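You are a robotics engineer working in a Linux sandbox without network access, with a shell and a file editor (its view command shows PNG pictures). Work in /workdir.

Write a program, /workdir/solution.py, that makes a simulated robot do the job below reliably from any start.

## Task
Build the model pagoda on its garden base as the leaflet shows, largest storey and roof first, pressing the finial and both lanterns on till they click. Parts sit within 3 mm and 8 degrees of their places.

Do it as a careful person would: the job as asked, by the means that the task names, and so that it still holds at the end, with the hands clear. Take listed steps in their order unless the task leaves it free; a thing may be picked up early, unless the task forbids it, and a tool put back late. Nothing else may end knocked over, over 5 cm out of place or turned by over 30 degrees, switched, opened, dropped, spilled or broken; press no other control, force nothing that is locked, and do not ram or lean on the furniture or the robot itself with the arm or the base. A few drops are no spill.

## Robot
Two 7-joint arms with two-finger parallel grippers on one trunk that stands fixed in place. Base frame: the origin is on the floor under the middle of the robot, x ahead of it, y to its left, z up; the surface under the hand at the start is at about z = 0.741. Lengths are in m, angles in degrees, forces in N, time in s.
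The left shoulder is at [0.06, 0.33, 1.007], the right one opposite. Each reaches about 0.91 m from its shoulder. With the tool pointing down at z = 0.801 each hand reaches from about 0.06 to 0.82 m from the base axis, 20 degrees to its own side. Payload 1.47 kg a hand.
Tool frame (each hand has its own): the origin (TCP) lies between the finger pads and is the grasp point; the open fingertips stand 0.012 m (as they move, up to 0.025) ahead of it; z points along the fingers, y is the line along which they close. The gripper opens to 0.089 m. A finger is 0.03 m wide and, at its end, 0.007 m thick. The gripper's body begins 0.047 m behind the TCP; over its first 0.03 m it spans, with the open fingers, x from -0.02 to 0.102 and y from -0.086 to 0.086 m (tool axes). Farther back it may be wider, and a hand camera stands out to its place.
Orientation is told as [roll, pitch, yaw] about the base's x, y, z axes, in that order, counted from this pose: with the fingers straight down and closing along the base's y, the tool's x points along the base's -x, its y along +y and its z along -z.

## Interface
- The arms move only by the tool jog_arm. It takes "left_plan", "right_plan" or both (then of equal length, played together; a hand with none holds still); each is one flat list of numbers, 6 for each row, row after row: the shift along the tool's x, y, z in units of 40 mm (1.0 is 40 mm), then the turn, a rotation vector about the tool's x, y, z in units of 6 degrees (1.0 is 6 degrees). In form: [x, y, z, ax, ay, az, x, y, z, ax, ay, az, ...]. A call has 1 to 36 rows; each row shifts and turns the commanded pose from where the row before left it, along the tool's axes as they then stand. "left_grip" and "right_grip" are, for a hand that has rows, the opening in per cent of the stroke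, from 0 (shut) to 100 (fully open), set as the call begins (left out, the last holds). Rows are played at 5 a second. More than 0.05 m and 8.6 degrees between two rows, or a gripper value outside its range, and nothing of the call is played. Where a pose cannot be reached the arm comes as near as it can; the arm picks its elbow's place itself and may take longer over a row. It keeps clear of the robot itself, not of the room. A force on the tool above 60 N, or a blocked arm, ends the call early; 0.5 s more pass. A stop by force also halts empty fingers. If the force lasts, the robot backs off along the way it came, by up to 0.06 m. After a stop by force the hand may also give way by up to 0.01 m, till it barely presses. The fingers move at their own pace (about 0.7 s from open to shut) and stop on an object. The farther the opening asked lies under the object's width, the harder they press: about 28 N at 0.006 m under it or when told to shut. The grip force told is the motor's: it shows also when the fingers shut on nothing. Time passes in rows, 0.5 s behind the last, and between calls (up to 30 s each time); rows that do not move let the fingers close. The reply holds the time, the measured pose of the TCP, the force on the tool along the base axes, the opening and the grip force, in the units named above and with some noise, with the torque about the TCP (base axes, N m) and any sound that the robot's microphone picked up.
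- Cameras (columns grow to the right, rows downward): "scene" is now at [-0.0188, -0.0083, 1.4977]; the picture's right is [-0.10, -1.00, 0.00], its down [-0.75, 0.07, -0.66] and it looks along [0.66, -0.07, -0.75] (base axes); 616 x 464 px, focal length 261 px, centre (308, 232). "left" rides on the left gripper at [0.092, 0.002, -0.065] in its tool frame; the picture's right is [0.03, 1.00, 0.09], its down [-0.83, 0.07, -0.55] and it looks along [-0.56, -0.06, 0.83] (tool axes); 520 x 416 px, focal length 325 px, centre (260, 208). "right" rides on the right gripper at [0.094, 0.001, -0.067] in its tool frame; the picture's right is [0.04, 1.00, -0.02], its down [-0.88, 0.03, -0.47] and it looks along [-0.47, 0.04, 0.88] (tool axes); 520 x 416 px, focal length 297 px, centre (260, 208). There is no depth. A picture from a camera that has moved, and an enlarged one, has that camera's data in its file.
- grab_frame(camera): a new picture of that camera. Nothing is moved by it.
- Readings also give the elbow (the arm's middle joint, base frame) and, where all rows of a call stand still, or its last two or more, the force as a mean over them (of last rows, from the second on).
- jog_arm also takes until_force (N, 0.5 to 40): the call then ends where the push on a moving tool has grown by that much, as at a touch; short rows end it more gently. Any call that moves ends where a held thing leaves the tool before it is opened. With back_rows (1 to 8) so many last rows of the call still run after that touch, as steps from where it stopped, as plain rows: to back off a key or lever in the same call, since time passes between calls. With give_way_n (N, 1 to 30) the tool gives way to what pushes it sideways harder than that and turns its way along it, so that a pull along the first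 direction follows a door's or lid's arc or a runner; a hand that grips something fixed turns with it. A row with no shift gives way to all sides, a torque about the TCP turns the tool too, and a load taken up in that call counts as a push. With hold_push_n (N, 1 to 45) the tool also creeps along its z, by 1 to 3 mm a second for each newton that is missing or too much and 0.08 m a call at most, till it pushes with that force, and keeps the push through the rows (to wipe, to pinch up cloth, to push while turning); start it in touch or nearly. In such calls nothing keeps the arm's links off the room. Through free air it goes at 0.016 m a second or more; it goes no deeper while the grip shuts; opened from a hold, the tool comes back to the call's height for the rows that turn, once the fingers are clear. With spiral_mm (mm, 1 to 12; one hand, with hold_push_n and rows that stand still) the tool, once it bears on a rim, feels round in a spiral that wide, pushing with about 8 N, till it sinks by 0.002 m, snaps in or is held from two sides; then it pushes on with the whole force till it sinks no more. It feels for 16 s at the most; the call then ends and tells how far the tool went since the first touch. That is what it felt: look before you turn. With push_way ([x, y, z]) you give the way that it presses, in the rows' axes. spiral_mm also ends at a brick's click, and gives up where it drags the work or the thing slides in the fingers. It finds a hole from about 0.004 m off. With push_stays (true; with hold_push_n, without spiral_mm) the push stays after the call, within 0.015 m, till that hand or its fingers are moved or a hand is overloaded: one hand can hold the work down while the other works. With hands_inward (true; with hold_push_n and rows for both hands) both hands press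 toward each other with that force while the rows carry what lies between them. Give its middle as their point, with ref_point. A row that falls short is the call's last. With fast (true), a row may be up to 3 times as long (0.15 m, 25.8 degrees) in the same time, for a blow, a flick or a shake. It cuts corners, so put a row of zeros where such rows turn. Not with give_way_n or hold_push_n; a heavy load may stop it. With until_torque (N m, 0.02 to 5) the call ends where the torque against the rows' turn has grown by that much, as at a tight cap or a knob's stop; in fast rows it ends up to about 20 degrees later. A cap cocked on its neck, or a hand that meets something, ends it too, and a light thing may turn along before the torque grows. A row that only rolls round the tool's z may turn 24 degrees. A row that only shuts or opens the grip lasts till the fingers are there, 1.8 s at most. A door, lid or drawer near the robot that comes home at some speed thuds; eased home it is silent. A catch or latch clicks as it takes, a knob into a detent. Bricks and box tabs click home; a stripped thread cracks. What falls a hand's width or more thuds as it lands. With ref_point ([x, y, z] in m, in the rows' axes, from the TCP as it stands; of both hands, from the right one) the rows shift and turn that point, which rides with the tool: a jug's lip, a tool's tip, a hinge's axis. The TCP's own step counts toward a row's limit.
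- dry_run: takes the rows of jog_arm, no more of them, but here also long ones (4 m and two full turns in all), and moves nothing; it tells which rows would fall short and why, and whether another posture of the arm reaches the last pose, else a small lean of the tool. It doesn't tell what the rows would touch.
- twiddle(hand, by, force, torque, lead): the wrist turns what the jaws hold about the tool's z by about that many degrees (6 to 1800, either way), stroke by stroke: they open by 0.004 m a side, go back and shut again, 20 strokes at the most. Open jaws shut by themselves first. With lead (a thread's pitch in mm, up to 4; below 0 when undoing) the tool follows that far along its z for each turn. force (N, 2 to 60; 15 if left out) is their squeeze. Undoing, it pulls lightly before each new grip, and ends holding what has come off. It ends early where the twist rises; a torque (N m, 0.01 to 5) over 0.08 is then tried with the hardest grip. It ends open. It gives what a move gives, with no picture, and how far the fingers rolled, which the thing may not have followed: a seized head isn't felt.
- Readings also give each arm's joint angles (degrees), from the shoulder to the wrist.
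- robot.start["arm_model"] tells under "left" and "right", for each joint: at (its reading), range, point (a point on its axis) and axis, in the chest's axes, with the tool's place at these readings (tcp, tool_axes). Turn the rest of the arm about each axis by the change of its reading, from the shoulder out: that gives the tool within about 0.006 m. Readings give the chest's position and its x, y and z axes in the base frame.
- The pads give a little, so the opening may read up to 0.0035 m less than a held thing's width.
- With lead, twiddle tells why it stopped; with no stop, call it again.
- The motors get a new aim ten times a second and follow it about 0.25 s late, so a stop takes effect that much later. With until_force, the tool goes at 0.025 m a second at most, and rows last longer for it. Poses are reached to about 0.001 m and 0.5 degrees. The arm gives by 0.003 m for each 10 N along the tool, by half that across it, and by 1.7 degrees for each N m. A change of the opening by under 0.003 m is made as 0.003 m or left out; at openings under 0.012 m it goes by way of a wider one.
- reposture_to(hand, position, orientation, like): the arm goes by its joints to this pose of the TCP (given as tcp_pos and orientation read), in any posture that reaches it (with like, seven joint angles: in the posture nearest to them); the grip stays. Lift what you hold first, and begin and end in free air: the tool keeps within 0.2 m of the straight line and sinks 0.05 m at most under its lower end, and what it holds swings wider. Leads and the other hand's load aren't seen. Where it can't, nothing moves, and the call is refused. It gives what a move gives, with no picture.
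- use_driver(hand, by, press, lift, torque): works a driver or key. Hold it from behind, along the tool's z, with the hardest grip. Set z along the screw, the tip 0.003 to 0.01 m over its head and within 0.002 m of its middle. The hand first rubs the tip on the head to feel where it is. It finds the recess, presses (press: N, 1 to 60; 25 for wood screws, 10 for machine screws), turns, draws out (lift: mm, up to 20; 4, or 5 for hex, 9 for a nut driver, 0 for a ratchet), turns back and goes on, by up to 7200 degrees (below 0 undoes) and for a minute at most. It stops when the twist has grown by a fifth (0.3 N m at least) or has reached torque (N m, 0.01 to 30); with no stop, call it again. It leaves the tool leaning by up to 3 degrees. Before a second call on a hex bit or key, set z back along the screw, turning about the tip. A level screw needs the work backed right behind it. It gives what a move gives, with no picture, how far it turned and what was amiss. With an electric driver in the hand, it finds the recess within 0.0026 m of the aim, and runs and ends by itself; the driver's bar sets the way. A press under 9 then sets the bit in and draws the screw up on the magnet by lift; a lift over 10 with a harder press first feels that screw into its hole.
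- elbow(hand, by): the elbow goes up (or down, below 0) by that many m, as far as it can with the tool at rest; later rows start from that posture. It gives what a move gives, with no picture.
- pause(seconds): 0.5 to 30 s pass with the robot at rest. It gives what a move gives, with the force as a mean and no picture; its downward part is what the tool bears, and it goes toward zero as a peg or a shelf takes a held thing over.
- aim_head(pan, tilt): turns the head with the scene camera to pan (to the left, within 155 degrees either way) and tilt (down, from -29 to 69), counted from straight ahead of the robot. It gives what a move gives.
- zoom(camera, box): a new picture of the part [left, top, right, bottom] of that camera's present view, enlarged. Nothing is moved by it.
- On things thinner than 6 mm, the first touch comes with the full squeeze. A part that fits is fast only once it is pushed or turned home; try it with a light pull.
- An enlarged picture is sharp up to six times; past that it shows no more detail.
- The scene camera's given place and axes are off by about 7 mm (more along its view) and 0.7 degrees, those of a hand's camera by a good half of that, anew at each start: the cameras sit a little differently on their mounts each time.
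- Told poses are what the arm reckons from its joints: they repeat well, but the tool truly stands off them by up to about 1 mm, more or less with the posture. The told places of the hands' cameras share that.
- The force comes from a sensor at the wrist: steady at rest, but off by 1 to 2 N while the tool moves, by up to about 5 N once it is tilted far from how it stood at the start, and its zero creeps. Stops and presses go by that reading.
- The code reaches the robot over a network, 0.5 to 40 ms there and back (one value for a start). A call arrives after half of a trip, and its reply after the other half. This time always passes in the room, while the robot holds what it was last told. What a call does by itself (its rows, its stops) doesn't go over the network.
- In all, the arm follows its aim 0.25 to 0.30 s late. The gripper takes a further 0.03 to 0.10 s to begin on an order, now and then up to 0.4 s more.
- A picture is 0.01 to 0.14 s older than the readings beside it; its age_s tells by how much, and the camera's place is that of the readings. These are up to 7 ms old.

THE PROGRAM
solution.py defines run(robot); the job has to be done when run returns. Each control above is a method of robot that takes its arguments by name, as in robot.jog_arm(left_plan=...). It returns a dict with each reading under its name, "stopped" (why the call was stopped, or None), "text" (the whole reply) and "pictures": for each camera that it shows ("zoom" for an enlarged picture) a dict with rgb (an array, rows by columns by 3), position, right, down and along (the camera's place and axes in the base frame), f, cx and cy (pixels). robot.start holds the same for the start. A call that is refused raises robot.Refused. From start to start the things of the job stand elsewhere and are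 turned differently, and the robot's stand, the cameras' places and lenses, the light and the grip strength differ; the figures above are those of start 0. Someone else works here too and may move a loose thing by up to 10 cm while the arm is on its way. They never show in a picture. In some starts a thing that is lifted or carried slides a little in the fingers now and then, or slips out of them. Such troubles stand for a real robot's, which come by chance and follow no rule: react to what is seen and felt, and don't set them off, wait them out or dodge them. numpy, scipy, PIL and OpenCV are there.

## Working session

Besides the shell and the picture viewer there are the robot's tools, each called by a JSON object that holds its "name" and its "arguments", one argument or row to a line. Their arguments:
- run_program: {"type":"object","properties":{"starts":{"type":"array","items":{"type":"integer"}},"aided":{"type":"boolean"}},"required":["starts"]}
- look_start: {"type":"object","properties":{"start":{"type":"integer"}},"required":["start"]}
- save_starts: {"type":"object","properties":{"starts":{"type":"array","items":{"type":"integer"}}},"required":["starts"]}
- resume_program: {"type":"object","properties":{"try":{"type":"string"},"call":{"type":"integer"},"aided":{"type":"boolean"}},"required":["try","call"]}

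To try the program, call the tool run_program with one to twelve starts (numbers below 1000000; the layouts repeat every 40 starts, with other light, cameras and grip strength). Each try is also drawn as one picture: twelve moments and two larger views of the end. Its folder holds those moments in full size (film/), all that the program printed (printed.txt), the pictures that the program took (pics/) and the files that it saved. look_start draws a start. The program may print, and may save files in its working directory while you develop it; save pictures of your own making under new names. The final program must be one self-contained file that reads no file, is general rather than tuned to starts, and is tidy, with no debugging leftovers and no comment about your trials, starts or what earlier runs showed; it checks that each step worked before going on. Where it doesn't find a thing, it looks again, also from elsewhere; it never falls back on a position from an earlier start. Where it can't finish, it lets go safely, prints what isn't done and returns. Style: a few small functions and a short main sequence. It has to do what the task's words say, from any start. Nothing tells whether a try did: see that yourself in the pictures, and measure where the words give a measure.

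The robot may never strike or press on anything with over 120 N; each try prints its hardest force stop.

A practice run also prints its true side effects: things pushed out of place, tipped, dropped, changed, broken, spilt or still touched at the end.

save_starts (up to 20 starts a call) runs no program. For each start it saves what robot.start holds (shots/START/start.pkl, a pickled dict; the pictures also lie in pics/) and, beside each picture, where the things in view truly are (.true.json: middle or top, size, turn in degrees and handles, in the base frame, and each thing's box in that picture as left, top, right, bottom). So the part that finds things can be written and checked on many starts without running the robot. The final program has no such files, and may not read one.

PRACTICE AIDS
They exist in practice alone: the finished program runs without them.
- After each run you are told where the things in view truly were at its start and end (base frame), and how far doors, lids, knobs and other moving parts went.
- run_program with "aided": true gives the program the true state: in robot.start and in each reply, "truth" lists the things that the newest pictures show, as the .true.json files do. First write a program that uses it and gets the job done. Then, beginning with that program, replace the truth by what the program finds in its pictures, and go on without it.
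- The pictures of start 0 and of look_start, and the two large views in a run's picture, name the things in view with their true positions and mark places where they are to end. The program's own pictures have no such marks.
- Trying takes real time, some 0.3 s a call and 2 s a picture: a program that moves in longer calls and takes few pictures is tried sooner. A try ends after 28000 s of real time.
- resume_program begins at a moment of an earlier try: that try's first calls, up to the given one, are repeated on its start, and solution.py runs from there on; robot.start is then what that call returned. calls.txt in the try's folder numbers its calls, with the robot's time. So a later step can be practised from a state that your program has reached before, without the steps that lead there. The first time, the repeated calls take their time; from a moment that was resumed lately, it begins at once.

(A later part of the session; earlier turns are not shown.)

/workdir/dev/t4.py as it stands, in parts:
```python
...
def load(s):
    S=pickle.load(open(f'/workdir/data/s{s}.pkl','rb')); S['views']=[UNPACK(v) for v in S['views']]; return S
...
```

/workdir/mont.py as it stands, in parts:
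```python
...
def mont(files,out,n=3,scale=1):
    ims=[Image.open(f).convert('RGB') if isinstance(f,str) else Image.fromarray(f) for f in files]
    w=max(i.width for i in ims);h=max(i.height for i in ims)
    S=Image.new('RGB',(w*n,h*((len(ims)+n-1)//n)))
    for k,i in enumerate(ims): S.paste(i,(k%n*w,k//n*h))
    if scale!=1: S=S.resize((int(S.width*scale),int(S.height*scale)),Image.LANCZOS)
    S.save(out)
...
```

```bash
cd /workdir && cat src/c_vision.py src/c_vmatch.py
```

```text
# ---------------------------------------------------------------- pictures and edge fitting

class View:
    """A picture with its camera's pose, and the faces of whatever may hide things in it."""

    def __init__(self, rgb, pose, f, centre, white, covers):
        self.rgb, self.pose, self.f, self.centre, self.white, self.covers = rgb, pose, f, centre, white, covers
        self.size = np.array(rgb.shape[1::-1])

    def tones(self):
        return cv2.GaussianBlur(np.sqrt(self.rgb.astype(np.float32) + 12) * 20, (0, 0), 0.8)

    def project(self, points):
        p = apply(inverse(self.pose), points)
        return self.centre + self.f * p[..., :2] / np.maximum(p[..., 2:], 1e-3)

    def rays(self, pixels):
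        d = (np.asarray(pixels, float) - self.centre) / self.f
        return np.concatenate([d, np.ones_like(d[..., :1])], -1) @ self.pose[:3, :3].T

    def on_level(self, pixels, height):
        d = self.rays(pixels)
        return self.pose[:3, 3] + d * (height - self.pose[2, 3]) / np.minimum(d[..., 2:], -1e-3)

    def inside(self, pixels, margin=3):
        return ((pixels >= margin) & (pixels <= self.size - 1 - margin)).all(-1)

    def pixel_size(self, point):
        return np.maximum(apply(inverse(self.pose), point)[..., 2], 0.02) / self.f

    def crop(self, point, pixel_size, half):
        """The part of the view round a point, with pixels of the given size there."""
        factor, middle = self.pixel_size(point) / pixel_size, self.project(point)
        side = int(round((2 * half + 1) / factor))
        factor = (2 * half + 1) / side
        rgb = cv2.resize(cv2.getRectSubPix(self.rgb, (side, side), tuple(middle)), (2 * half + 1,) * 2,
                         interpolation=cv2.INTER_AREA if factor < 1 else cv2.INTER_CUBIC)
        return View(rgb, self.pose, self.f * factor, half + (self.centre - middle) * factor, self.white, self.covers)


def sample(image, pixels):
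    flat = np.asarray(pixels, np.float32).reshape(len(pixels), -1, 2)
    values = cv2.remap(image, flat, None, cv2.INTER_LINEAR, borderMode=cv2.BORDER_REPLICATE)
    return values.reshape(np.shape(pixels)[:-1] + image.shape[2:])


def first_hit(quads, rays):
    """Depth and index of the nearest quadrilateral that each ray meets from its front (camera frame, z = 1)."""
    depth, index = np.full(len(rays), np.inf), np.full(len(rays), -1)
    normals = np.cross(quads[:, 2] - quads[:, 0], quads[:, 3] - quads[:, 1])
    offsets = (normals * quads.mean(1)).sum(1)
    flat = quads[..., :2] / np.maximum(quads[..., 2:], 1e-3)
    near = np.flatnonzero((offsets < 0) & (quads[..., 2].max(1) > 0.01)
                          & (flat.max(1) >= rays[:, :2].min(0, initial=9)).all(1)
                          & (flat.min(1) <= rays[:, :2].max(0, initial=-9)).all(1))
    if len(near):
        walls = np.cross(quads[near], np.roll(quads[near], -1, 1))
        within = np.logical_and.reduce([rays @ walls[:, k].T <= 1e-15 for k in range(4)])
        ray, face = np.nonzero(within)
        face = near[face]
        hits = offsets[face] / np.minimum((normals[face] * rays[ray]).sum(1), -1e-15)
        order = np.argsort(-hits)
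        depth[ray[order]], index[ray[order]] = hits[order], face[order]
    return depth, index


def seen_from(view, points, quads, slack):
    """Which of the points (base frame) no quadrilateral hides."""
    to_camera = inverse(view.pose)
    p = apply(to_camera, points)
    return first_hit(apply(to_camera, quads), p / np.maximum(p[:, 2:], 1e-3))[0] > p[:, 2] - slack


def outline(view, thing, covers=(), count=400):
    """Points on the edges that the view shows of a thing, and the edges' directions, in the thing's frame."""
    mesh, points = thing.mesh, thing.points()
    eye = apply(inverse(thing.pose), view.pose[:3, 3])
    a, b = ((mesh.normals * (eye - mesh.points[mesh.faces[:, 0]])).sum(1) > 0)[mesh.sides.T]
    edges = mesh.edges[(a != b) | ((mesh.sharp | mesh.border) & a)]
    ends = view.project(points)[edges]
    run = np.r_[0, np.cumsum(np.minimum(np.linalg.norm(ends[:, 1] - ends[:, 0], axis=1), 2000) + 1e-9)]
    stops = np.arange(0.7, run[-1], max(2.0, run[-1] / count))
    k = np.searchsorted(run, stops) - 1
    begin, end = mesh.points[edges[k].T]
    spots = begin + (end - begin) * ((stops - run[k]) / (run[k + 1] - run[k]))[:, None]
    placed = apply(thing.pose, spots)
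    keep = view.inside(view.project(placed))
    for quads, slack in ((points[mesh.faces], 0.4 * MM), (covers, 1.0 * MM)):
        if len(quads):
            keep[keep] = seen_from(view, placed[keep], quads, slack)
    return spots[keep], unit(end - begin)[keep]


def across(view, pose, points, tangents):
    """Pixels of edge points, and the directions across the edges in the picture."""
    pixels = view.project(apply(pose, points))
    along = unit(view.project(apply(pose, points + tangents * 1e-4)) - pixels)
    return pixels, along[:, ::-1] * (1, -1)


def edge_offsets(view, pixels, normals, reach):
    """How far along each normal the likeliest edge lies (pixels), and how clear it is (0 to 1)."""
    steps = np.arange(-int(reach) - 3, int(reach) + 4)
    sideways = normals[:, ::-1] * (1, -1)
    grid = (pixels[:, None, None] + steps[:, None, None] * normals[:, None, None]
            + np.array([-3, -1.5, 0, 1.5, 3])[:, None] * sideways[:, None, None])
    tones = sample(view.tones, grid)
    slope = np.linalg.norm((tones[:, 2:] - tones[:, :-2]).mean(2), axis=2) / 2
    skew = np.linalg.norm(tones[:, 1:-1, 3] - tones[:, 1:-1, 1], axis=2) / 3
    before, here, after = slope[:, :-2], slope[:, 1:-1], slope[:, 2:]
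    clear = here ** 2 / (here ** 2 + 9 + 6 * skew[:, 1:-1] ** 2) * ((here >= before) & (here > after))
    places = steps[2:-2] + np.clip(0.5 * (after - before) / np.maximum(2 * here - before - after, 1e-6), -1, 1)
    best = (clear * here ** 0.6 * np.exp(-(places / reach) ** 2)).argmax(1)
    rows = np.arange(len(pixels))
    return places[rows, best], clear[rows, best]


class Sighting:
    """The picture's edges that lie nearest to a thing's outline."""

    def __init__(self, view, thing, others, reach):
        self.view, self.thing = view, thing
        self.points, tangents = outline(view, thing, covers_of(view, thing, others))
        pixels, self.normals = across(view, thing.pose, self.points, tangents)
        self.sizes = view.pixel_size(apply(thing.pose, self.points))
        self.reach, offsets, self.clear = 2.0, np.zeros(0), np.zeros(0)
        if len(pixels):
            self.reach = max(2.0, reach / np.median(self.sizes))
            offsets, self.clear = edge_offsets(view, pixels, self.normals, self.reach)
        self.found = pixels + self.normals * offsets[:, None]
        self.weights = self.clear / (0.16 + (0.1 * MM / self.sizes) ** 2) * 30 / (30 + len(pixels))

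    def misses(self):
        return ((self.view.project(apply(self.thing.pose, self.points)) - self.found) * self.normals).sum(1)


def covers_of(view, thing, others):
    """The faces, of the robot and of other things, that lie near the line of sight to a thing."""
    eye, centre = view.pose[:3, 3], thing.centre()
    near = [other.faces() for other in others if other.mesh is not thing.mesh and other.pose is not None
            and np.linalg.norm(np.cross(other.centre() - eye, unit(centre - eye))) < other.radius + thing.radius]
    return np.concatenate([view.covers] + near)


def adjust(arrange, x, spreads, sightings, tolerance=0.3):
    """One robust least-squares step; arrange(x) puts things and cameras in place, x is 0 within its spreads."""
    def misses(values):
        arrange(values)
        return np.concatenate([sighting.misses() for sighting in sightings])

    now, step, eye = misses(x), np.zeros(len(x)), np.eye(len(x))
    slopes = np.array([(misses(x + row * spreads * 1e-3) - now) * 1e3 for row in eye])
    weights = np.concatenate([sighting.weights for sighting in sightings])
    widths = np.concatenate([np.full(len(s.points), s.reach * tolerance) for s in sightings])
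    for k in range(6):
        trusted = slopes * weights / (1 + ((now + step @ slopes) / widths / (2 if k < 2 else 1)) ** 2) ** 2
        step = -np.linalg.solve(trusted @ slopes.T + eye, trusted @ now + x / spreads)
    arrange(x + step * spreads)
    return x + step * spreads


def fit(freedoms, views, others=(), reaches=(2.0, 1.5, 1.0, 0.7, 0.5)):
    """Moves things onto their edges in the views; each has a pivot and six spreads (mm, degrees) about it."""
    things, views = [thing for thing, _, _ in freedoms], [copy.copy(view) for view in views if view.tones.size]
    poses, eyes = [thing.pose for thing in things], [view.pose for view in views]
    spreads = np.concatenate([np.r_[np.multiply(s[:3], MM), np.radians(s[3:])] for _, _, s in freedoms]
                             + [np.full(3 * len(views), 0.5 * MM)])

    def arrange(x):
        for (thing, pivot, _), pose, motion in zip(freedoms, poses, x[:6 * len(things)].reshape(-1, 6)):
            thing.pose = pivot @ twist(motion) @ inverse(pivot) @ pose
        for view, eye, offset in zip(views, eyes, x[6 * len(things):].reshape(-1, 3)):
            view.pose = frame(offset) @ eye

    x = np.zeros(len(spreads))
    for reach in reaches:
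        x = adjust(arrange, x, spreads, [Sighting(view, thing, [*things, *others], reach * MM)
                                         for view in views for thing in things])
# ---------------------------------------------------------------- recognising things

# Colours against the plinth's grey: log red/green, log blue/green, log brightness, then the spread of each.
PALETTE = {
    "green": (-0.7, -0.2, -0.6, 0.3, 0.15, 0.5), "desk": (0.45, -0.4, -0.2, 0.15, 0.15, 0.5),
    "orange": (1.0, -0.45, -0.4, 0.25, 0.35, 0.6), "red": (1.0, -0.2, -0.7, 0.3, 0.3, 0.6),
    "gold": (0.35, -1.3, -0.9, 0.2, 0.5, 0.8), "wood": (0.3, -0.6, -0.1, 0.15, 0.2, 0.5),
    "stone": (0, 0, -0.3, 0.12, 0.1, 0.5), "slate": (0, 0.05, -0.9, 0.15, 0.12, 0.4),
    "gravel": (0.05, -0.1, 0.1, 0.1, 0.1, 0.4), "white": (0.05, -0.15, -0.1, 0.15, 0.15, 0.5)}
WAYS = 8


def likeness(view, rgb, colours):
    """How well each pixel suits each of the colours (0 to 1)."""
    red, green, blue = np.moveaxis(np.log(rgb / view.white + 0.05).astype(np.float32), -1, 0)
    features = np.stack([red - green, blue - green, (red + green) / 2], -1)[..., None, :]
    palette = np.float32([PALETTE[colour] for colour in colours])
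    return 1 / (1 + ((((features - palette[:, :3]) / palette[:, 3:]) ** 2).sum(-1) / 5) ** 2)


def evidence(view, colours):
    """Per pixel: how clear an edge runs there in each direction, then its likeness to each colour."""
    dx, dy = (cv2.Sobel(view.tones, -1, k, 1 - k, scale=1 / 8) for k in (1, 0))
    xx, xy, yy = ((a * b).sum(2, keepdims=True) for a, b in ((dx, dx), (dx, dy), (dy, dy)))
    cos, sin = (f(np.arange(WAYS, dtype=np.float32) * np.pi / WAYS) for f in (np.cos, np.sin))
    slope = xx * cos ** 2 + 2 * xy * cos * sin + yy * sin ** 2
    edges = slope / (slope + 25 + 8 * (xx + yy - slope))
    return np.concatenate([edges, likeness(view, cv2.blur(view.rgb, (3, 3)), colours)], 2)


def template(view, thing, covers, colours):
    """Where in the view's evidence the thing's edges and colours are to be looked up."""
    pixels, normals = across(view, thing.pose, *outline(view, thing, covers, 150))
    ways = np.round(np.arctan2(normals[:, 1], normals[:, 0]) / np.pi * WAYS) % WAYS
    corners = view.project(thing.points())
    grid = np.stack(np.meshgrid(*np.linspace(corners.min(0), corners.max(0), 12)[1:-1].T), -1).reshape(-1, 2)
    faces = first_hit(apply(inverse(view.pose), np.concatenate([thing.faces(), covers])),
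                      np.c_[(grid - view.centre) / view.f, np.ones(len(grid))])[1]
    names = np.r_[thing.mesh.colours, ["any"] * (len(covers) + 1)][faces]
    keep = (names != "any") & view.inside(grid)
    return np.c_[pixels, ways], np.c_[grid[keep], WAYS + np.searchsorted(colours, names[keep])]


def match(thing, views, poses, offsets, pixel_size, others=()):
    """Of these poses, each shifted by any of the offsets, the one that the views bear out best, with its score."""
    centre, colours = apply(poses[0], thing.middle), sorted(set(thing.mesh.colours) - {"any"} | {"green"})
    half = int(1.5 * (thing.radius + np.linalg.norm(offsets, axis=1).max()) / pixel_size) + 4
    strides = np.array([1, 2 * half + 1]) * (WAYS + len(colours))
    sums, counts = np.zeros((len(poses), 2, len(offsets))), np.zeros((len(poses), 2, 1))
    for view in views:
        if view.inside(view.project(centre)):
            crop = view.crop(centre, pixel_size, half)
            table, covers = evidence(crop, colours).ravel(), covers_of(crop, thing.at(poses[0]), others)
            moves, back = np.unique(np.round(crop.project(centre + offsets) - half) @ strides, return_inverse=True)
            for k, pose in enumerate(poses):
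                for kind, spots in enumerate(template(crop, thing.at(pose), covers, colours)):
                    places = moves[:, None] + np.round(spots[:, :2]) @ strides + spots[:, 2]
                    sums[k, kind] += table.take(places.astype(int), mode="clip").sum(1)[back]
                    counts[k, kind] += len(spots)
    edges, tints = np.moveaxis((sums + 3) / (counts + 10), 1, 0)
    scores = edges * np.sqrt(tints)
    k, j = np.unravel_index(scores.argmax(), scores.shape)
    return scores[k, j], frame(offsets[j]) @ poses[k]


def certainty(thing, views, pixel_size, others=()):
    return match(thing, views, [thing.pose], np.zeros((1, 3)), pixel_size, others)[0]


def ball(radius, step, rise=0.0):
    """Offsets on a grid, out to the radius sideways and to the rise up and down."""
    flat, tall = (np.arange(-int(r / step), int(r / step) + 1) * step for r in (radius, rise))
    grid = np.stack(np.meshgrid(flat, flat, tall), -1).reshape(-1, 3)
    return grid[np.hypot(*grid.T[:2]) <= radius * 1.01]


def about(thing, motion):
    """The thing's pose after a turn about its centre, in the base frame's axes."""
    return frame(thing.centre()) @ motion @ frame(-thing.centre()) @ thing.pose
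```

```bash
cd /workdir && cat src/d_kinematics.py src/e_robot.py
```

```text
# ---------------------------------------------------------------- arm kinematics

def attitude(heading, tilt=0.0):
    """Tool axes with the camera's side toward the heading and the fingers leaning that way from straight down."""
    return turn("z", heading) @ turn("y", -tilt) @ turn("x", 180)


class Kinematics:
    """Forward and inverse kinematics of one arm, for many postures at a time (degrees)."""

    def __init__(self, model, chest):
        self.axes = unit(np.array(model["axis"]) @ chest[:3, :3].T)
        self.points = apply(chest, model["point"])
        self.tool = chest @ frame(model["tcp"], Rotation.from_matrix(np.array(model["tool_axes"]).T).as_matrix())
        self.points, self.axes, self.tool = (v[0] for v in self.chain(-np.array([model["at"]])))
        self.sense = np.sign(self.axes[0, 2])
        self.low = np.maximum(np.array(model["range"])[:, 0] + 6, [-110, -70, -75, 38, -100, -86, -180])
        self.high = np.minimum(np.array(model["range"])[:, 1] - 6, [110, 110, 75, 168, 100, 125, 180])

    def chain(self, joints):
        """Places and axes of the joints, and the tool's pose."""
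        pose, points, axes = np.tile(np.eye(4), (len(joints), 1, 1)), [], []
        for axis, point, angles in zip(self.axes, self.points, np.radians(joints).T):
            points.append(pose[:, :3, :3] @ point + pose[:, :3, 3])
            axes.append(pose[:, :3, :3] @ axis)
            step = np.tile(np.eye(4), (len(joints), 1, 1))
            step[:, :3, :3] = Rotation.from_rotvec(angles[:, None] * axis).as_matrix()
            step[:, :3, 3] = point - step[:, :3, :3] @ point
            pose = pose @ step
        return np.stack(points, 1), np.stack(axes, 1), pose @ self.tool

    def easy_posture(self, poses):
        """A posture with the elbow up and the wrist untwisted that roughly suits each pose."""
        reach = poses[:, :3, 3] - 0.25 * poses[:, :3, 2] - self.points[0]
        outward = np.degrees(np.arctan2(reach[:, 1], reach[:, 0]))
        heading = np.degrees(np.arctan2(poses[:, 0, 1], -poses[:, 1, 1]))
        lean = np.degrees(np.arctan2((poses[:, :2, 2] * unit(reach[:, :2])).sum(1), -poses[:, 2, 2]))
        joints = np.tile([0.0, 25, 0, 90, 0, 65, 0], (len(poses), 1))
        joints[:, 0], joints[:, 6] = self.sense * outward, self.sense * wrap(outward - heading)
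        joints[:, 5] -= lean
        return joints

    def solve(self, poses, seeds=None):
        """Postures that reach the poses, and whether each does."""
        poses = np.array(poses)
        wished = self.easy_posture(poses) if seeds is None else np.array(np.broadcast_to(seeds, (len(poses), 7)))
        joints, stiffness = np.clip(wished, self.low, self.high), np.array([0.5, 0, 1, 0, 0.6, 0, 0])
        for pull in [3e-3] * 10 + [3e-4] * 6 + [0] * 8:
            points, axes, tool = self.chain(joints)
            turns = Rotation.from_matrix(poses[:, :3, :3] @ tool[:, :3, :3].transpose(0, 2, 1)).as_rotvec()
            miss = np.c_[poses[:, :3, 3] - tool[:, :3, 3], 0.3 * turns]
            jacobian = np.concatenate([np.cross(axes, tool[:, None, :3, 3] - points), 0.3 * axes], 2)
            normal = jacobian @ jacobian.transpose(0, 2, 1) + np.diag(pull * stiffness + pull / 3 + 2e-5)
            drive = jacobian @ miss[..., None] + (pull * stiffness * np.radians(wished - joints))[..., None]
            step = np.degrees(np.linalg.solve(normal, drive)[..., 0])
            joints = np.clip(joints + step / np.maximum(1, np.abs(step).max(1, keepdims=True) / 25),
                             self.low, self.high)
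        return joints, np.linalg.norm(miss, axis=1) < 0.5 * MM

    def link_boxes(self, joints):
        """Boxes round the upper arm, the elbow and the forearm, and the tool's pose."""
        points, axes, tool = self.chain(joints)
        axes, boxes = axes * np.sign(self.axes.sum(1))[:, None], []
        for at, along, hinge, size in ((2, 2, 3, box(65, 80, (-330, 0))), (3, 4, 3, box((-130, 65), 105, 70)),
                                       (5, 4, 5, box(50, 70, (-342, 45)))):
            pose = np.tile(np.eye(4), (len(tool), 1, 1))
            pose[:, :3] = np.stack([np.cross(axes[:, hinge], axes[:, along]), axes[:, hinge], axes[:, along],
                                    points[:, at]], 2)
            boxes.append(pose @ size)
        return np.stack(boxes, 1), tool

    def strain(self, joints):
        """How awkward postures are: near a joint's limit, or with the wrist twisted."""
        room = np.minimum(joints - self.low, self.high - joints)
        return 0.6 * np.exp(-room / 8).sum(1) + (joints[:, 4] / 130) ** 2 + (joints[:, 6] / 230) ** 2


def fingertips(width):
    """How far the fingertips stand ahead of the TCP at this opening."""
    return np.sqrt(0.055 ** 2 - (width / 2 - 0.009) ** 2) - 0.03004


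def hand_boxes(width):
    """The fingers, gripper, camera and wrist in the tool frame."""
    y, tip = width / 2 / MM, fingertips(width) / MM
    finger = [(15.5, y, y + 7.2, tip - 41, tip), (8.5, y + 7, y + 13.5, tip - 41, tip - 6),
              (15, y + 1, y + 19, tip - 54, tip - 39), (12, y + 13, y + 34, -48, tip - 48),
              (13, y + 28, min(88, y + 50), -75, tip - 57)]
    body = [box(24, 54, (-75, -45)), box(33, 55, (-115, -72)), box(46, 52, (-295, -112)),
            box((-62, -30), 24, (-124, -79)), box((72, 115), 19, (-104, -61)), box((30, 80), 9, (-132, -86))]
    return np.array([box(x, (side * a, side * b), (c, d)) for x, a, b, c, d in finger for side in (-1, 1)] + body)
# ---------------------------------------------------------------- the robot

def camera_pose(picture):
    axes = np.c_[picture["right"], picture["down"], picture["along"]]
    return frame(picture["position"], Rotation.from_matrix(axes).as_matrix())


class Rig:
    """The robot with its latest readings, and the things known to be round it."""

    def __init__(self, robot):
        self.robot, self.readings, self.things, self.moved = robot, dict(robot.start), [], 0.0
        self.arms = [Arm(self, hand) for hand in HANDS]
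        self.head = Camera(self, "scene")

    def call(self, control, **arguments):
        try:
            reply = getattr(self.robot, control)(**arguments)
        except self.robot.Refused as refusal:
            raise Trouble(f"{control} was refused: {refusal}") from None
        self.readings.update(reply)
        if control == "reposture_to":
            self.moved = reply["t"]
        for arm in self.arms:
            if arm.load:
                arm.load.pose = arm.pose @ arm.hold
        return reply

    def obstacles(self, without=()):
        return np.concatenate([t.pose @ t.boxes for t in self.things if t.pose is not None and t not in without])


class Camera:
    def __init__(self, rig, name):
        self.rig, self.name, self.correction, self.white = rig, name, np.eye(4), np.full(3, 150.0)
        self.first = rig.readings["pictures"][name]
        self.size = np.array(np.shape(self.first["rgb"])[1::-1])

    def view(self, picture):
        covers = box_faces(np.concatenate([arm.boxes() for arm in self.rig.arms]))
        return View(np.asarray(picture["rgb"], np.uint8), camera_pose(picture) @ self.correction, picture["f"],
                    np.array([picture["cx"], picture["cy"]]) - 0.5, self.white, covers)

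    def enlarged(self, whole, corner, size):
        """An enlarged picture, with its colours brought into line with the whole view's."""
        left, top, right, bottom = (int(v) for v in np.round(np.r_[corner, corner + size]))
        picture = self.rig.call("zoom", camera=self.name, box=[left, top, right, bottom])["pictures"]["zoom"]
        gain = (whole.rgb[top:bottom, left:right].mean((0, 1)) + 1) / (np.mean(picture["rgb"], (0, 1)) + 1)
        return {**picture, "rgb": np.minimum(picture["rgb"] * gain, 255)}

    def whole(self):
        if self.rig.readings["t"] < self.rig.moved + 0.4:
            self.rig.call("pause", seconds=0.5)
        return self.view(self.rig.call("grab_frame", camera=self.name)["pictures"][self.name])

    def doubled(self):
        """The whole view, put together from four enlarged quarters."""
        whole, half = self.whole(), self.size / 2
        rows = [[self.enlarged(whole, half * (u, v), half) for u in (0, 1)] for v in (0, 1)]
        return self.view({**rows[0][0], "rgb": np.vstack([np.hstack([p["rgb"] for p in row]) for row in rows])})

    def close_up(self, whole, point, radius):
        """An enlarged view of what the present whole view shows within a radius of the point."""
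        size = self.size * np.clip(2.2 * radius / whole.pixel_size(point) / self.size[1], 1 / 6, 1)
        return self.view(self.enlarged(whole, np.clip(whole.project(point) - size / 2, 0, self.size - size), size))


class Arm:
    def __init__(self, rig, hand):
        self.rig, self.hand, self.camera = rig, hand, Camera(rig, hand)
        chest = frame(rig.readings["chest position"], np.array(rig.readings["chest axes"]).T)
        self.kinematics = Kinematics(rig.readings["arm_model"][hand], chest)
        self.side = np.sign(self.kinematics.points[0, 1])
        self.home = frame(self.kinematics.points[0] + (0.3, 0.07 * self.side, 0.1)) @ attitude(0)
        self.mount = inverse(self.pose) @ camera_pose(self.camera.first)
        self.aim, self.load, self.hold = self.pose, None, None

    def reading(self, name):
        return np.array(self.rig.readings[f"{self.hand}_{name}"])

    @property
    def pose(self):
        axes = Rotation.from_euler("xyz", self.reading("orientation"), degrees=True).as_matrix()
        return frame(self.reading("tcp_pos"), axes) @ turn("y", 180)

    @property
    def other(self):
        return next(arm for arm in self.rig.arms if arm is not self)

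    def outward(self, point):
        return bearing(point - self.kinematics.points[0])

    def carried_boxes(self):
        boxes = hand_boxes(self.reading("width"))
        return np.concatenate([boxes, self.hold @ self.load.boxes]) if self.load else boxes

    def boxes(self):
        links = self.kinematics.link_boxes([self.reading("joint angles")])[0][0]
        return np.concatenate([links, self.pose @ hand_boxes(self.reading("width"))])

    def gaps(self, postures):
        """For each posture, the gap between each obstacle and the arm with its load; and the tool's pose."""
        links, tools = self.kinematics.link_boxes(postures)
        moving = np.concatenate([links, tools[:, None] @ self.carried_boxes()], 1)
        return np.c_[clearances(moving, self.rig.obstacles([self.load])),
                     clearances(moving, self.other.boxes(), 40 * MM) - 20 * MM], tools

    def route(self, goal, posture):
        """Poses and postures by which the joints can go to the goal without coming near anything."""
        nodes = [(self.pose, self.reading("joint angles")), (goal, posture)]
        for pose, seed in nodes[:2]:
            exits = [shift(-back, 0, up) @ pose for back in (0, 0.1, 0.2) for up in (0.04, 0.1, 0.2, 0.3)]
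            exits += [shift(0, aside, 0.1) @ pose for aside in (-0.12, 0.12)]
            nodes += [node[:2] for node in zip(exits, *self.kinematics.solve(exits, seed)) if node[2]]
        nodes.append((self.home, self.kinematics.solve([self.home])[0][0]))
        end_gaps, ends = self.gaps([nodes[0][1], posture])

        def length(a, b):
            return apart(nodes[a][0], nodes[b][0])[0] + 0.003 * np.abs(nodes[a][1] - nodes[b][1]).max()

        def free(a, b):
            gaps, tools = self.gaps(np.linspace(nodes[a][1], nodes[b][1], 2 + int(length(a, b) / 0.012)))
            away = np.linalg.norm(tools[:, None, :2, 3] - ends[:, :2, 3], axis=2)[..., None]
            return (gaps >= np.minimum(15 * MM, (end_gaps - 1.5 * MM + 0.1 * away).min(1))).all()

        queue, left = [(0.0, 0.0, [0])], set(range(len(nodes)))
        while queue:
            _, cost, path = heapq.heappop(queue)
            if path[-1] in left and (len(path) == 1 or free(*path[-2:])):
                if path[-1] == 1:
                    return [nodes[k] for k in path[1:]]
                left.remove(path[-1])
                for k in left:
                    onward = cost + length(path[-1], k) + 0.05
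                    heapq.heappush(queue, (onward + length(k, 1), onward, path + [k]))
        raise Trouble(f"the {self.hand} arm finds no free way")

    def travel(self, goal):
        """Goes to a pose through free air."""
        postures, reached = self.kinematics.solve([goal])
        if not reached[0]:
            raise Trouble(f"the {self.hand} arm cannot reach there")
        if np.any(np.greater(apart(self.pose, goal), (2 * MM, 1))):
            for pose, posture in self.route(goal, postures[0]):
                self.reposture(pose, posture)

    def reposture(self, pose, posture):
        """Goes by the joints; if the robot refuses that, the tool is led along the same path."""
        angles = Rotation.from_matrix((pose @ turn("y", 180))[:3, :3]).as_euler("xyz", degrees=True)
        try:
            stopped = self.rig.call("reposture_to", hand=self.hand, position=pose[:3, 3].tolist(),
                                    orientation=angles.tolist(), like=posture.tolist())["stopped"]
            self.note_aim(pose, stopped)
        except Trouble:
            DBG('refused', self.hand, pose, posture)
            now = self.reading("joint angles")
            path = list(self.kinematics.chain(np.linspace(now, posture, 3 + int(np.abs(posture - now).max() / 2.5)))[2])
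            stopped = self.follow(path[1:-1] + [pose, pose])
        if np.any(np.greater(apart(self.pose, pose), (5 * MM, 2))):
            raise Trouble(f"the {self.hand} arm stopped on its way: {stopped}")

    def note_aim(self, goal, stopped):
        """Keeps track of the commanded pose, from which the next rows count."""
        self.aim = self.pose if stopped or apart(goal, self.pose)[0] > 2 * MM else blend(goal, self.pose, 0.4)

    def follow(self, poses, **options):
        """Leads the tool through these poses, one a row; tells why it was stopped, if it was."""
        for k in range(0, len(poses), 36):
            stretch = poses[k:k + 36]
            rows = np.array([untwist(inverse(a) @ b) for a, b in zip([self.aim] + stretch, stretch)])
            options[f"{self.hand}_plan"] = (rows / np.repeat([40 * MM, np.radians(6)], 3)).ravel().tolist()
            stopped = self.rig.call("jog_arm", **options)["stopped"]
            self.note_aim(stretch[-1], stopped)
            if stopped:
                return stopped
        return None

    def slide(self, goal, step=20 * MM, rest=0, **options):
        """Goes straight to a pose in rows of this length, then rests for some rows."""
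        distance, degrees = apart(self.aim, goal)
        count = int(np.ceil(max(distance / step, degrees / 4, 1)))
        return self.follow([blend(self.aim, goal, min(1, (k + 1) / count)) for k in range(count + rest)], **options)

    def grip(self, width):
        self.slide(self.aim, rest=1, **{f"{self.hand}_grip": float(np.clip(width / 0.089 * 100, 0, 100))})

    def looking_at(self, point, tool, distance, below=0.0):
        """The pose with these tool axes from which the camera sees the point so far below its picture's middle."""
        return frame(point - apply(tool @ self.mount @ turn("x", -below), UP * distance)) @ tool

    def within_reach(self, poses):
        """Those of the poses that the arm can take up with room to spare."""
        postures, reached = self.kinematics.solve(poses)
        roomy = (self.gaps(postures)[0].min(1) >= 15 * MM) & (self.kinematics.strain(postures) < 0.7)
        return [pose for pose, good in zip(poses, reached & roomy) if good]
```

```bash
cd /workdir && cat src/f_setup.py dev/dbg.py dev/m_survey.py dev/lib.py dev/t4.py dev/t6.py build.py ed.py
```

```text
# ---------------------------------------------------------------- finding the work and truing the cameras

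DESK_HEIGHT = 0.748
MAT_MIDDLE = -40.5


def plan_view(view, pose, x, y, step):
    """The view's colours on a grid in the x-y plane of a pose, with the grid's points."""
    grid = np.stack(np.meshgrid(np.arange(*x, step), np.arange(*y, step), [0.0], indexing="ij"), -1)[:, :, 0]
    points = apply(pose, grid)
    pixels = view.project(points)
    return sample(cv2.blur(view.rgb, (3, 3)), pixels) * view.inside(pixels)[..., None], points


def mat_guess(view):
    """The greenest oblong of the mat's size at desk height, and the share of it that is green."""
    best = (0.0, None)
    for yaw in range(-20, 21):
        level = shift(0.55, 0, DESK_HEIGHT) @ turn("z", yaw)
        rgb, points = plan_view(view, level, (-0.4, 0.45), (-0.8, 0.8), 5 * MM)
        green = (rgb[..., 1] > 1.15 * rgb[..., 0] + 3) & (rgb[..., 1] > 0.95 * rgb[..., 2])
        share = cv2.blur(cv2.blur(np.float32(green), (163, 45)), (9, 5))
        if share.max() > best[0]:
            best = (share.max(), frame(points.reshape(-1, 3)[share.argmax()], level[:3, :3]))
    return best


def balance(camera, view, base):
    """Takes the plinth's grey as the camera's measure of colour."""
    spots = [(x, y, 24.8) for x in (-20, -15, -10, 10, 15, 20) for y in range(-20, 21, 5)]
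    camera.white[:] = np.median(sample(view.rgb, view.project(apply(base.pose, np.array(spots) * base.mm))), 0)


def spot_base(base, view, reach, yaws):
    """Where one view shows the garden base near its present pose, and how surely."""
    sight, results = base.centre() - view.pose[:3, 3], []
    for farther in np.arange(-0.12, 0.13, 0.02):
        poses = [frame(sight * farther) @ about(base, turn("z", yaw)) for yaw in yaws]
        results.append(match(base, [view], poses, ball(reach, 1.5 * MM), 1.5 * MM))
    best = []
    for _, pose in sorted(results, key=first)[-3:]:
        found = base.at(pose)
        fit([(found, pose, (10, 10, 10, 0.5, 0.5, 3))], [view], reaches=(3, 2, 2, 1.5, 1, 1))
        best.append((certainty(found, [view], 0.6 * MM), found.pose))
    return max(best, key=first)


def find_base(rig):
    """The garden base as the head camera sees it."""
    base = Thing("garden base", garden_base())
    for pan in (0, 25, -25):
        rig.call("aim_head", pan=pan, tilt=49)
        whole = rig.head.whole()
        share, mat = mat_guess(whole)
        if share > 0.3:
            base.pose = mat @ shift(-MAT_MIDDLE * MM)
            view = rig.head.close_up(whole, base.centre(), 0.17)
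            score, pose = spot_base(base, view, 0.06, range(-6, 7, 2))
            if score > 0.25:
                balance(rig.head, view, base.at(pose))
                base.pose = frame(view.on_level(view.project(pose[:3, 3]), DESK_HEIGHT)) @ turn("z", bearing(pose[:3, 0]))
                return base, (rig.head, view, pose)
    raise Trouble("the garden base is not to be seen")


def views_of_base(arm, base):
    """Close-ups of the base from five unlike attitudes, each with the pose at which it shows the base."""
    centre, looks, used = base.centre(), [], [arm.pose]
    poses = [arm.looking_at(centre, attitude(arm.outward(centre) + heading, tilt) @ turn("z", roll), distance)
             for distance in (0.21, 0.25, 0.29) for heading in (0, -40, 40) for tilt in (0, 20, 40, 60)
             for roll in (0, -40, 40, -80, 80)]
    poses = arm.within_reach(poses)
    while poses and len(looks) < 5 and len(used) < 8:
        used.append(max(poses, key=lambda pose: round(min(apart(pose, old)[1] for old in used))))
        arm.travel(used[-1])
        view = arm.camera.close_up(arm.camera.whole(), centre, 0.09)
        score, pose = spot_base(base, view, 0.04, (-2, 0, 2))
        DBG('base', arm.hand, used[-1], arm.reading("joint angles"), score, pose)
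        if score > 0.25:
            base = base.at(pose)
            balance(arm.camera, view, base)
            looks.append((arm.camera, view, pose))
    if len(looks) < 4:
        raise Trouble(f"the {arm.hand} camera does not see the garden base well")
    return looks


def calibrate(base, looks):
    """Finds how the cameras truly sit, together with the base's pose and the kit's scale."""
    cameras = list(dict.fromkeys(camera for camera, _, _ in looks))
    eyes, start = [view.pose for _, view, _ in looks], looks[-1][2]
    start = frame(start[:3, 3]) @ turn("z", bearing(start[:3, 0]))
    spreads = np.r_[0.05, [0.03] * 3, 0.001, 0.001, 0.05, ([0.005] * 3 + [0.01] * 3) * len(cameras),
                    ([0.0005] * 3 + [0.001] * 3) * len(looks)]

    def arrange(x):
        base.pose = start @ twist(x[1:7])
        for k, camera in enumerate(cameras):
            camera.correction = twist(x[7 + 6 * k:])
        for (camera, view, _), eye, offset in zip(looks, eyes, x[-6 * len(looks):].reshape(-1, 6)):
            view.pose = eye @ camera.correction @ twist(offset)
            view.pose[:3, 3] = base.pose[:3, 3] + (view.pose[:3, 3] - base.pose[:3, 3]) / (1 + x[0])

    x, sightings = np.zeros(len(spreads)), []
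    for _, view, pose in looks:
        base.pose = pose
        sightings.append(Sighting(view, base, (), 0.7 * MM))
    for tolerance in (100, 10, 1):
        x = adjust(arrange, x, spreads, sightings, tolerance)
    for reach in (2.0, 1.5, 1.0, 0.7, 0.5):
        sightings = [Sighting(view, base, (), reach * MM) for _, view, _ in looks]
        x = adjust(arrange, x, spreads, sightings)
    DBG('calib', 1 + x[0], base.pose, x[7:25] * 1000, np.abs(x[25:].reshape(-1, 6)).max(0) * 1000, [s.clear.mean() for s in sightings], [np.median(np.abs(s.misses())) for s in sightings])
    if min(sighting.clear.mean() for sighting in sightings) < 0.3:
        raise Trouble("the cameras do not agree on the garden base")
    return 1 + x[0]


def furnish(base, scale):
    """The things that stand round the garden base."""
    return [Thing("desk", surroundings(), 1.0, base.pose),
            Thing("mat", cutting_mat(), scale, base.pose @ shift(MAT_MIDDLE * scale * MM)),
            Thing("holder", holder(), scale, base.pose @ shift(36.3 * scale * MM, -387.8 * scale * MM))]


def get_ready(rig):
    """Raises both hands, finds the garden base and trues the cameras on it."""
    for arm in rig.arms:
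        arm.slide(shift(z=max(0, arm.home[2, 3] - arm.pose[2, 3])) @ arm.pose, 30 * MM)
    for arm in rig.arms:
        arm.reposture(arm.home, arm.kinematics.solve([arm.home])[0][0])
    base, *looks = find_base(rig)
    unknown = Shape(base.shape.pieces, [box(200, 550, (0, 55)), box((-10, 90), (-440, -330), (0, 290))])
    rig.things = furnish(base, 1.0) + [Thing("parts", unknown, 1.0, base.pose)]
    for arm in rig.arms:
        looks += views_of_base(arm, base)
        arm.travel(arm.home)
    scale = calibrate(base, looks)
    rig.things = furnish(base, scale) + rig.things[-1:]
    return Thing(base.name, base.shape, scale, base.pose)


def overview(arm, mat):
    """Two views from high above this arm's half of the mat."""
    views = []
    for y in (0.17, 0.37):
        spot = apply(mat.pose, (0, y * arm.side, 0))
        poses = [arm.looking_at(spot, attitude(bearing(mat.pose[:3, 0]), tilt), distance, -5)
                 for distance in (0.38, 0.42, 0.46, 0.5) for tilt in (40, 50)]
        for pose in arm.within_reach(poses)[:1]:
            arm.travel(pose)
            views.append(arm.camera.doubled())
    return views
import time as _time, pickle as _pickle, os as _os
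def _fmt(a):
    if isinstance(a,np.ndarray) and a.shape==(4,4):
        return '<%.1f %.1f %.1f y%.1f t%.1f>'%(*(a[:3,3]*1000),bearing(a[:3,0]),angle(a[:3,2],UP))
    if isinstance(a,(float,np.floating)): return '%.3f'%a
    if isinstance(a,(list,tuple,np.ndarray)):
        if isinstance(a,np.ndarray) and a.ndim==0: return '%.4f'%a
        return '['+' '.join(('%.2f'%v if isinstance(v,(float,np.floating)) else _fmt(v)) for v in a)+']'
    return str(a)
_T0=_time.time()
_OUT=[None]
def DBG(*a): print('%4d'%(_time.time()-_T0),*[_fmt(v) for v in a],file=_OUT[0],flush=True)
def PACK(v): return dict(jpg=cv2.imencode('.png',v.rgb)[1],pose=v.pose,f=v.f,centre=v.centre,white=v.white,covers=v.covers)
def UNPACK(d): return View(cv2.imdecode(d['jpg'],1),d['pose'],d['f'],d['centre'],d['white'],d['covers'])
def SAVE(n,o): _pickle.dump(o,open(n+'.pkl','wb'))
def run(robot):
    _OUT[0]=open('dbg.txt','w'); rig=Rig(robot)
    base=get_ready(rig)
    w=rig.head.whole(); V=[rig.head.close_up(w,apply(rig.things[1].pose,p),r) for p,r in (((0,.27,0),.2),((.08,-.27,.08),.23))]
    for arm in rig.arms:
        V+=overview(arm,rig.things[1])
    SAVE('survey',dict(base=base.pose,scale=base.mm/MM,views=[PACK(v) for v in V],t=rig.readings['t']))
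    rig.call('aim_head',pan=150,tilt=0); DBG('done',rig.readings['t'],base.mm/MM,base.pose,len(V))
import sys,json,pickle,glob,time
sys.path.insert(0,'/workdir')
from mont import mont
from build import source
open('/tmp/lib_src.py','w').write(source())
exec(compile(source(),'/tmp/lib_src.py','exec'))
np.set_printoptions(precision=3,suppress=True,linewidth=170)
def picture(f):
    d=json.load(open(f.replace('.png','.json'))); d['rgb']=cv2.imread(f)[...,::-1].copy(); return d
def pview(f,corr=np.eye(4),white=150.):
    p=picture(f); return View(p['rgb'],camera_pose(p)@corr,p['f'],np.array([p['cx'],p['cy']])-.5,np.ones(3)*white,np.zeros((0,4,3)))
def draw(view,things,k=1,others=(),col=(0,255,255),count=1200,img=None):
    img=cv2.resize(view.rgb,None,fx=k,fy=k,interpolation=cv2.INTER_CUBIC if k>=1 else cv2.INTER_AREA) if img is None else img
    for t in things:
        if t.pose is None: continue
        p,_=outline(view,t,covers_of(view,t,others),count)
        for u,v in (view.project(apply(t.pose,p))+.5)*k-.5: img[int(round(v)),int(round(u))]=col
    return img
class Fake:
    class Refused(Exception): pass
    def __init__(s,n): s.start=pickle.load(open(f'/workdir/shots/{n%40}/start.pkl','rb'))
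def put(arm,pose,width=None):
    q,ok=arm.kinematics.solve([pose]); R=arm.rig.readings; h=arm.hand
    R[h+'_tcp_pos']=pose[:3,3]; R[h+'_orientation']=Rotation.from_matrix((pose@turn('y',180))[:3,:3]).as_euler('xyz',degrees=True); R[h+'_joint angles']=q[0]
    if width is not None: R[h+'_width']=width
from lib import *
def load(s):
    S=pickle.load(open(f'/workdir/data/s{s}.pkl','rb')); S['views']=[UNPACK(v) for v in S['views']]; return S
if __name__=='__main__':
  ims=[]
  for s in (3,7):
    S=load(s); base=Thing('b',garden_base(),S['scale'],S['base']); T=furnish(base,S['scale'])[1:]+[base]
    ims+=[draw(v,T,.6) for v in S['views'][-3:]]
  mont(ims,'../pics/m.png',3,1)
from t4 import *
from tab2 import truth
import collections
def true_parts(s,k):
    T=truth(s); K=kit(); out={}
    for t in T:
        n=t['name']; w=t.get('size',[0])[0]/k/2*1e3
        if 'storey' in n: n='storey %d'%(1+np.argmin(abs(np.array([24.95,22.55,20.2,17.85,15.45])-w)))
        elif 'roof' in n: n='roof %d'%(1+np.argmin(abs(np.array([49.7,45.8,42,38.1,34.3])-w)))
        elif 'lantern' in n: n='right lantern' if 'left lantern' in out else 'left lantern'
        else: n={'heart pillar':'pillar','stone stair':'stair','spire finial':'finial'}.get(n,n)
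        if n in K:
            p=Thing(n,K[n],k); p.pose=frame(t['centre'])@turn('z',t['yaw']+(90 if n=='stair' else 0))@frame(-p.middle); p.tilt=t['tilt']; out[n]=p
    return out
if __name__=='__main__':
  D=collections.defaultdict(list)
  for s in (7,38,9,10,23,36,29,31,2,18,3):
    S=load(s); V=S['views'][-4:]; P=true_parts(s,S['scale']); P['b']=Thing('b',garden_base(),S['scale'],S['base']); P['b'].tilt=0
    for p in P.values():
        if p.tilt: continue
        for v in V:
            cs=sorted(set(p.mesh.colours)-{'any'}); sp=template(v,p,covers_of(v,p,list(P.values())),cs)[1]
            if len(sp):
                r,g,b=np.log(sample(cv2.blur(v.rgb,(3,3)),sp[:,:2])/v.white+.05).T
                for i,c in enumerate(cs): D[c,p.name.split()[0 if p.name[-1].isdigit() else -1]]+=list(np.c_[r-g,b-g,(r+g)/2][sp[:,2]==8+i])
    for v in V:
        px=v.project(apply(S['base'],[(x,y,-.007) for x in(-.175,.088) for y in np.arange(-.5,.5,.01)])); r,g,b=np.log(sample(v.rgb,px[v.inside(px)])/v.white+.05).T; D['desk','']+=list(np.c_[r-g,b-g,(r+g)/2])
        px=v.project(apply(S['base'],[(x,y,0) for x in(-.13,-.11) for y in np.arange(-.06,.06,.003)])); px=px[v.inside(px)]
        if len(px): r,g,b=np.log(sample(v.rgb,px)/v.white+.05).T; D['green','']+=list(np.c_[r-g,b-g,(r+g)/2])
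  for k in sorted(D): a=np.array(D[k]); DBG(k,len(a),*np.percentile(a,[10,50,90],axis=0).T)
import sys,glob,re
def source(final=False,extra=()):
    parts=[open(f).read().strip('\n') for f in sorted(glob.glob('/workdir/src/*.py'))]
    s='\n\n\n'.join(parts)+'\n'
    if final: return re.sub(r'^ *(DBG|SNAP|MARK)\(.*\n','',s,flags=re.M)
    return s+'\n\n'+'\n'.join(open('/workdir/dev/'+f+'.py').read() for f in ('dbg',*extra))
if __name__=='__main__':
    a=sys.argv[1:]
    s=source(a==['final'],[] if a==['final'] else a); compile(s,'solution.py','exec'); open('/workdir/solution.py','w').write(s); print(s.count('\n'),'lines')
def sub(f,a,b,n=1):
    p='/workdir/src/'+f+'.py' if '/' not in f else f
    s=open(p).read(); assert s.count(a)>=1,('missing',a[:70]); assert n==0 or s.count(a)==n,('many',s.count(a),a[:70]); open(p,'w').write(s.replace(a,b))
def between(f,a,b,new):
    p='/workdir/src/'+f+'.py' if '/' not in f else f
    s=open(p).read(); i=s.index(a); j=s.index(b,i+1) if b else len(s); open(p,'w').write(s[:i]+new+s[j:])
```

```bash
cd /workdir && git add -A src dev build.py ed.py mont.py tab2.py >/dev/null 2>&1; git commit -qm "startup" ; cd dev && sed -i 's/for k in sorted(D): a=np.array(D\[k\]); DBG/for k in [k for k in sorted(D) if len(D[k])]: a=np.array(D[k]); DBG/' t6.py && python3 t6.py; python3 -c "
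from t4 import *
for s in (7,38,9,10,23,36,29,31,2,18,3):
    S=load(s); print(s,[v.white for v in S['views']][-5::2], S['views'][-1].rgb.shape)
"; nproc; cat ../tab2.py ../mont.py
```

```text
   2 [desk ] 4870 [0.11 0.23 0.31] [-0.40 -0.27 -0.11] [-0.34 -0.01 0.33]
   2 [gold block] 1921 [-0.21 0.24 0.34] [-1.44 -0.89 -0.60] [-0.98 -0.36 0.05]
   2 [gold roof] 156 [0.01 0.20 0.33] [-1.30 -0.74 -0.28] [-1.15 -0.57 -0.09]
   2 [gold spire] 1345 [0.02 0.20 0.36] [-1.49 -1.03 -0.52] [-1.10 -0.49 0.22]
   2 [gravel b] 1639 [-0.06 0.02 0.08] [-0.14 -0.06 0.06] [0.10 0.28 0.51]
   2 [green ] 1965 [-0.56 -0.41 -0.33] [-0.23 -0.12 -0.02] [-0.60 -0.37 0.06]
   2 [orange storey] 6590 [0.34 0.68 0.80] [-0.53 -0.12 0.02] [-0.79 -0.24 0.17]
   2 [red roof] 836 [0.52 0.69 0.84] [-0.31 -0.07 0.11] [-0.94 -0.35 -0.03]
   2 [slate roof] 8002 [-0.13 -0.03 0.08] [-0.04 0.05 0.15] [-0.88 -0.57 -0.32]
   2 [stone b] 739 [-0.09 -0.01 0.05] [-0.07 0.00 0.08] [-0.22 0.09 0.36]
   2 [stone lantern] 1284 [-0.11 -0.05 0.03] [-0.13 -0.02 0.05] [-0.58 -0.05 0.28]
   2 [stone stair] 1770 [-0.09 -0.01 0.05] [-0.13 0.01 0.14] [-0.70 -0.13 0.34]
   2 [white storey] 778 [-0.04 0.09 0.41] [-0.22 -0.11 -0.01] [-0.86 -0.33 0.13]
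   2 [wood pillar] 135 [0.11 0.21 0.32] [-0.67 -0.45 -0.28] [-0.38 -0.13 0.10]
   2 [wood storey] 1580 [0.17 0.26 0.50] [-0.59 -0.34 -0.22] [-0.52 0.06 0.47]
7 [array([139. , 125.5, 111. ]), array([170.5, 158. , 146.5])] (832, 1040, 3)
38 [array([149. , 144. , 138.5]), array([130.5, 133. , 129.5]), array([136.5, 141. , 137. ])] (832, 1040, 3)
9 [array([142., 132., 128.]), array([131. , 119. , 111.5]), array([137.5, 127. , 120. ])] (832, 1040, 3)
10 [array([163., 159., 163.]), array([129.5, 123. , 120. ]), array([146. , 135.5, 134.5])] (832, 1040, 3)
23 [array([163., 166., 164.]), array([170.5, 165. , 160. ]), array([95.5, 89.5, 79. ])] (832, 1040, 3)
36 [array([154. , 157.5, 165.5]), array([141.5, 136.5, 133. ]), array([96. , 89.5, 86. ])] (832, 1040, 3)
29 [array([131. , 117. , 120.5]), array([126. , 113.5, 114. ]), array([158. , 131.5, 129. ])] (832, 1040, 3)
31 [array([160. , 159. , 140.5]), array([145., 140., 118.]), array([112., 126., 117.])] (832, 1040, 3)
2 [array([146., 151., 146.]), array([111., 112., 107.]), array([156. , 157. , 149.5])] (832, 1040, 3)
18 [array([173.5, 152. , 141.5]), array([155., 144., 138.]), array([123. , 122.5, 119.5])] (832, 1040, 3)
3 [array([153., 148., 124.]), array([109., 107.,  88.]), array([144.5, 142. , 121.5])] (832, 1040, 3)
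2
import json,sys,collections,numpy as np
def truth(s):
    th={}
    for c in ['scene','left','right']:
        for t in json.load(open(f'/workdir/shots/{s}/pics/000_{c}.true.json'))['things']:
            th[(t['name'],tuple(t['centre']))]=t
    return list(th.values())
if __name__=='__main__':
  D=collections.defaultdict(list)
  for s in range(40):
    for t in truth(s): D[t['name']].append((s,t))
  for n,l in D.items():
    c=np.array([t['centre'] for s,t in l])
    print(n,len(l),c.min(0),c.max(0))
    print('   tilts',[(s,t['tilt']) for s,t in l if t['tilt']>0])
    print('   size',np.min([t['size'] for s,t in l],0),np.max([t['size'] for s,t in l],0))
  for s in range(40):
    T=truth(s)
    p=[t for t in T if t['name']=='heart pillar'][0]
    print(s,p['centre'],p['size'],p['foot_top_z'],[(t['name'][-6:],t['centre'][:2],t['tilt'],round((t['foot_top_z'][0]-p['foot_top_z'][0])*1000)) for t in T if t['name'] in ('spire finial','stone lantern','ringed spire')])
import sys,numpy as np
from PIL import Image
def mont(files,out,n=3,scale=1):
    ims=[Image.open(f).convert('RGB') if isinstance(f,str) else Image.fromarray(f) for f in files]
    w=max(i.width for i in ims);h=max(i.height for i in ims)
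    S=Image.new('RGB',(w*n,h*((len(ims)+n-1)//n)))
    for k,i in enumerate(ims): S.paste(i,(k%n*w,k//n*h))
    if scale!=1: S=S.resize((int(S.width*scale),int(S.height*scale)),Image.LANCZOS)
    S.save(out)
if __name__=='__main__':
    mont(sys.argv[4:],sys.argv[1],int(sys.argv[2]),float(sys.argv[3]))bash: git: command not found
```

```bash
cd /workdir/dev && python3 -c "
from t4 import *
S=load(3)
mont([v.rgb for v in S['views'][-4:]],'../pics/m.png',2,0.9)
"
```

```text
(no output)
```

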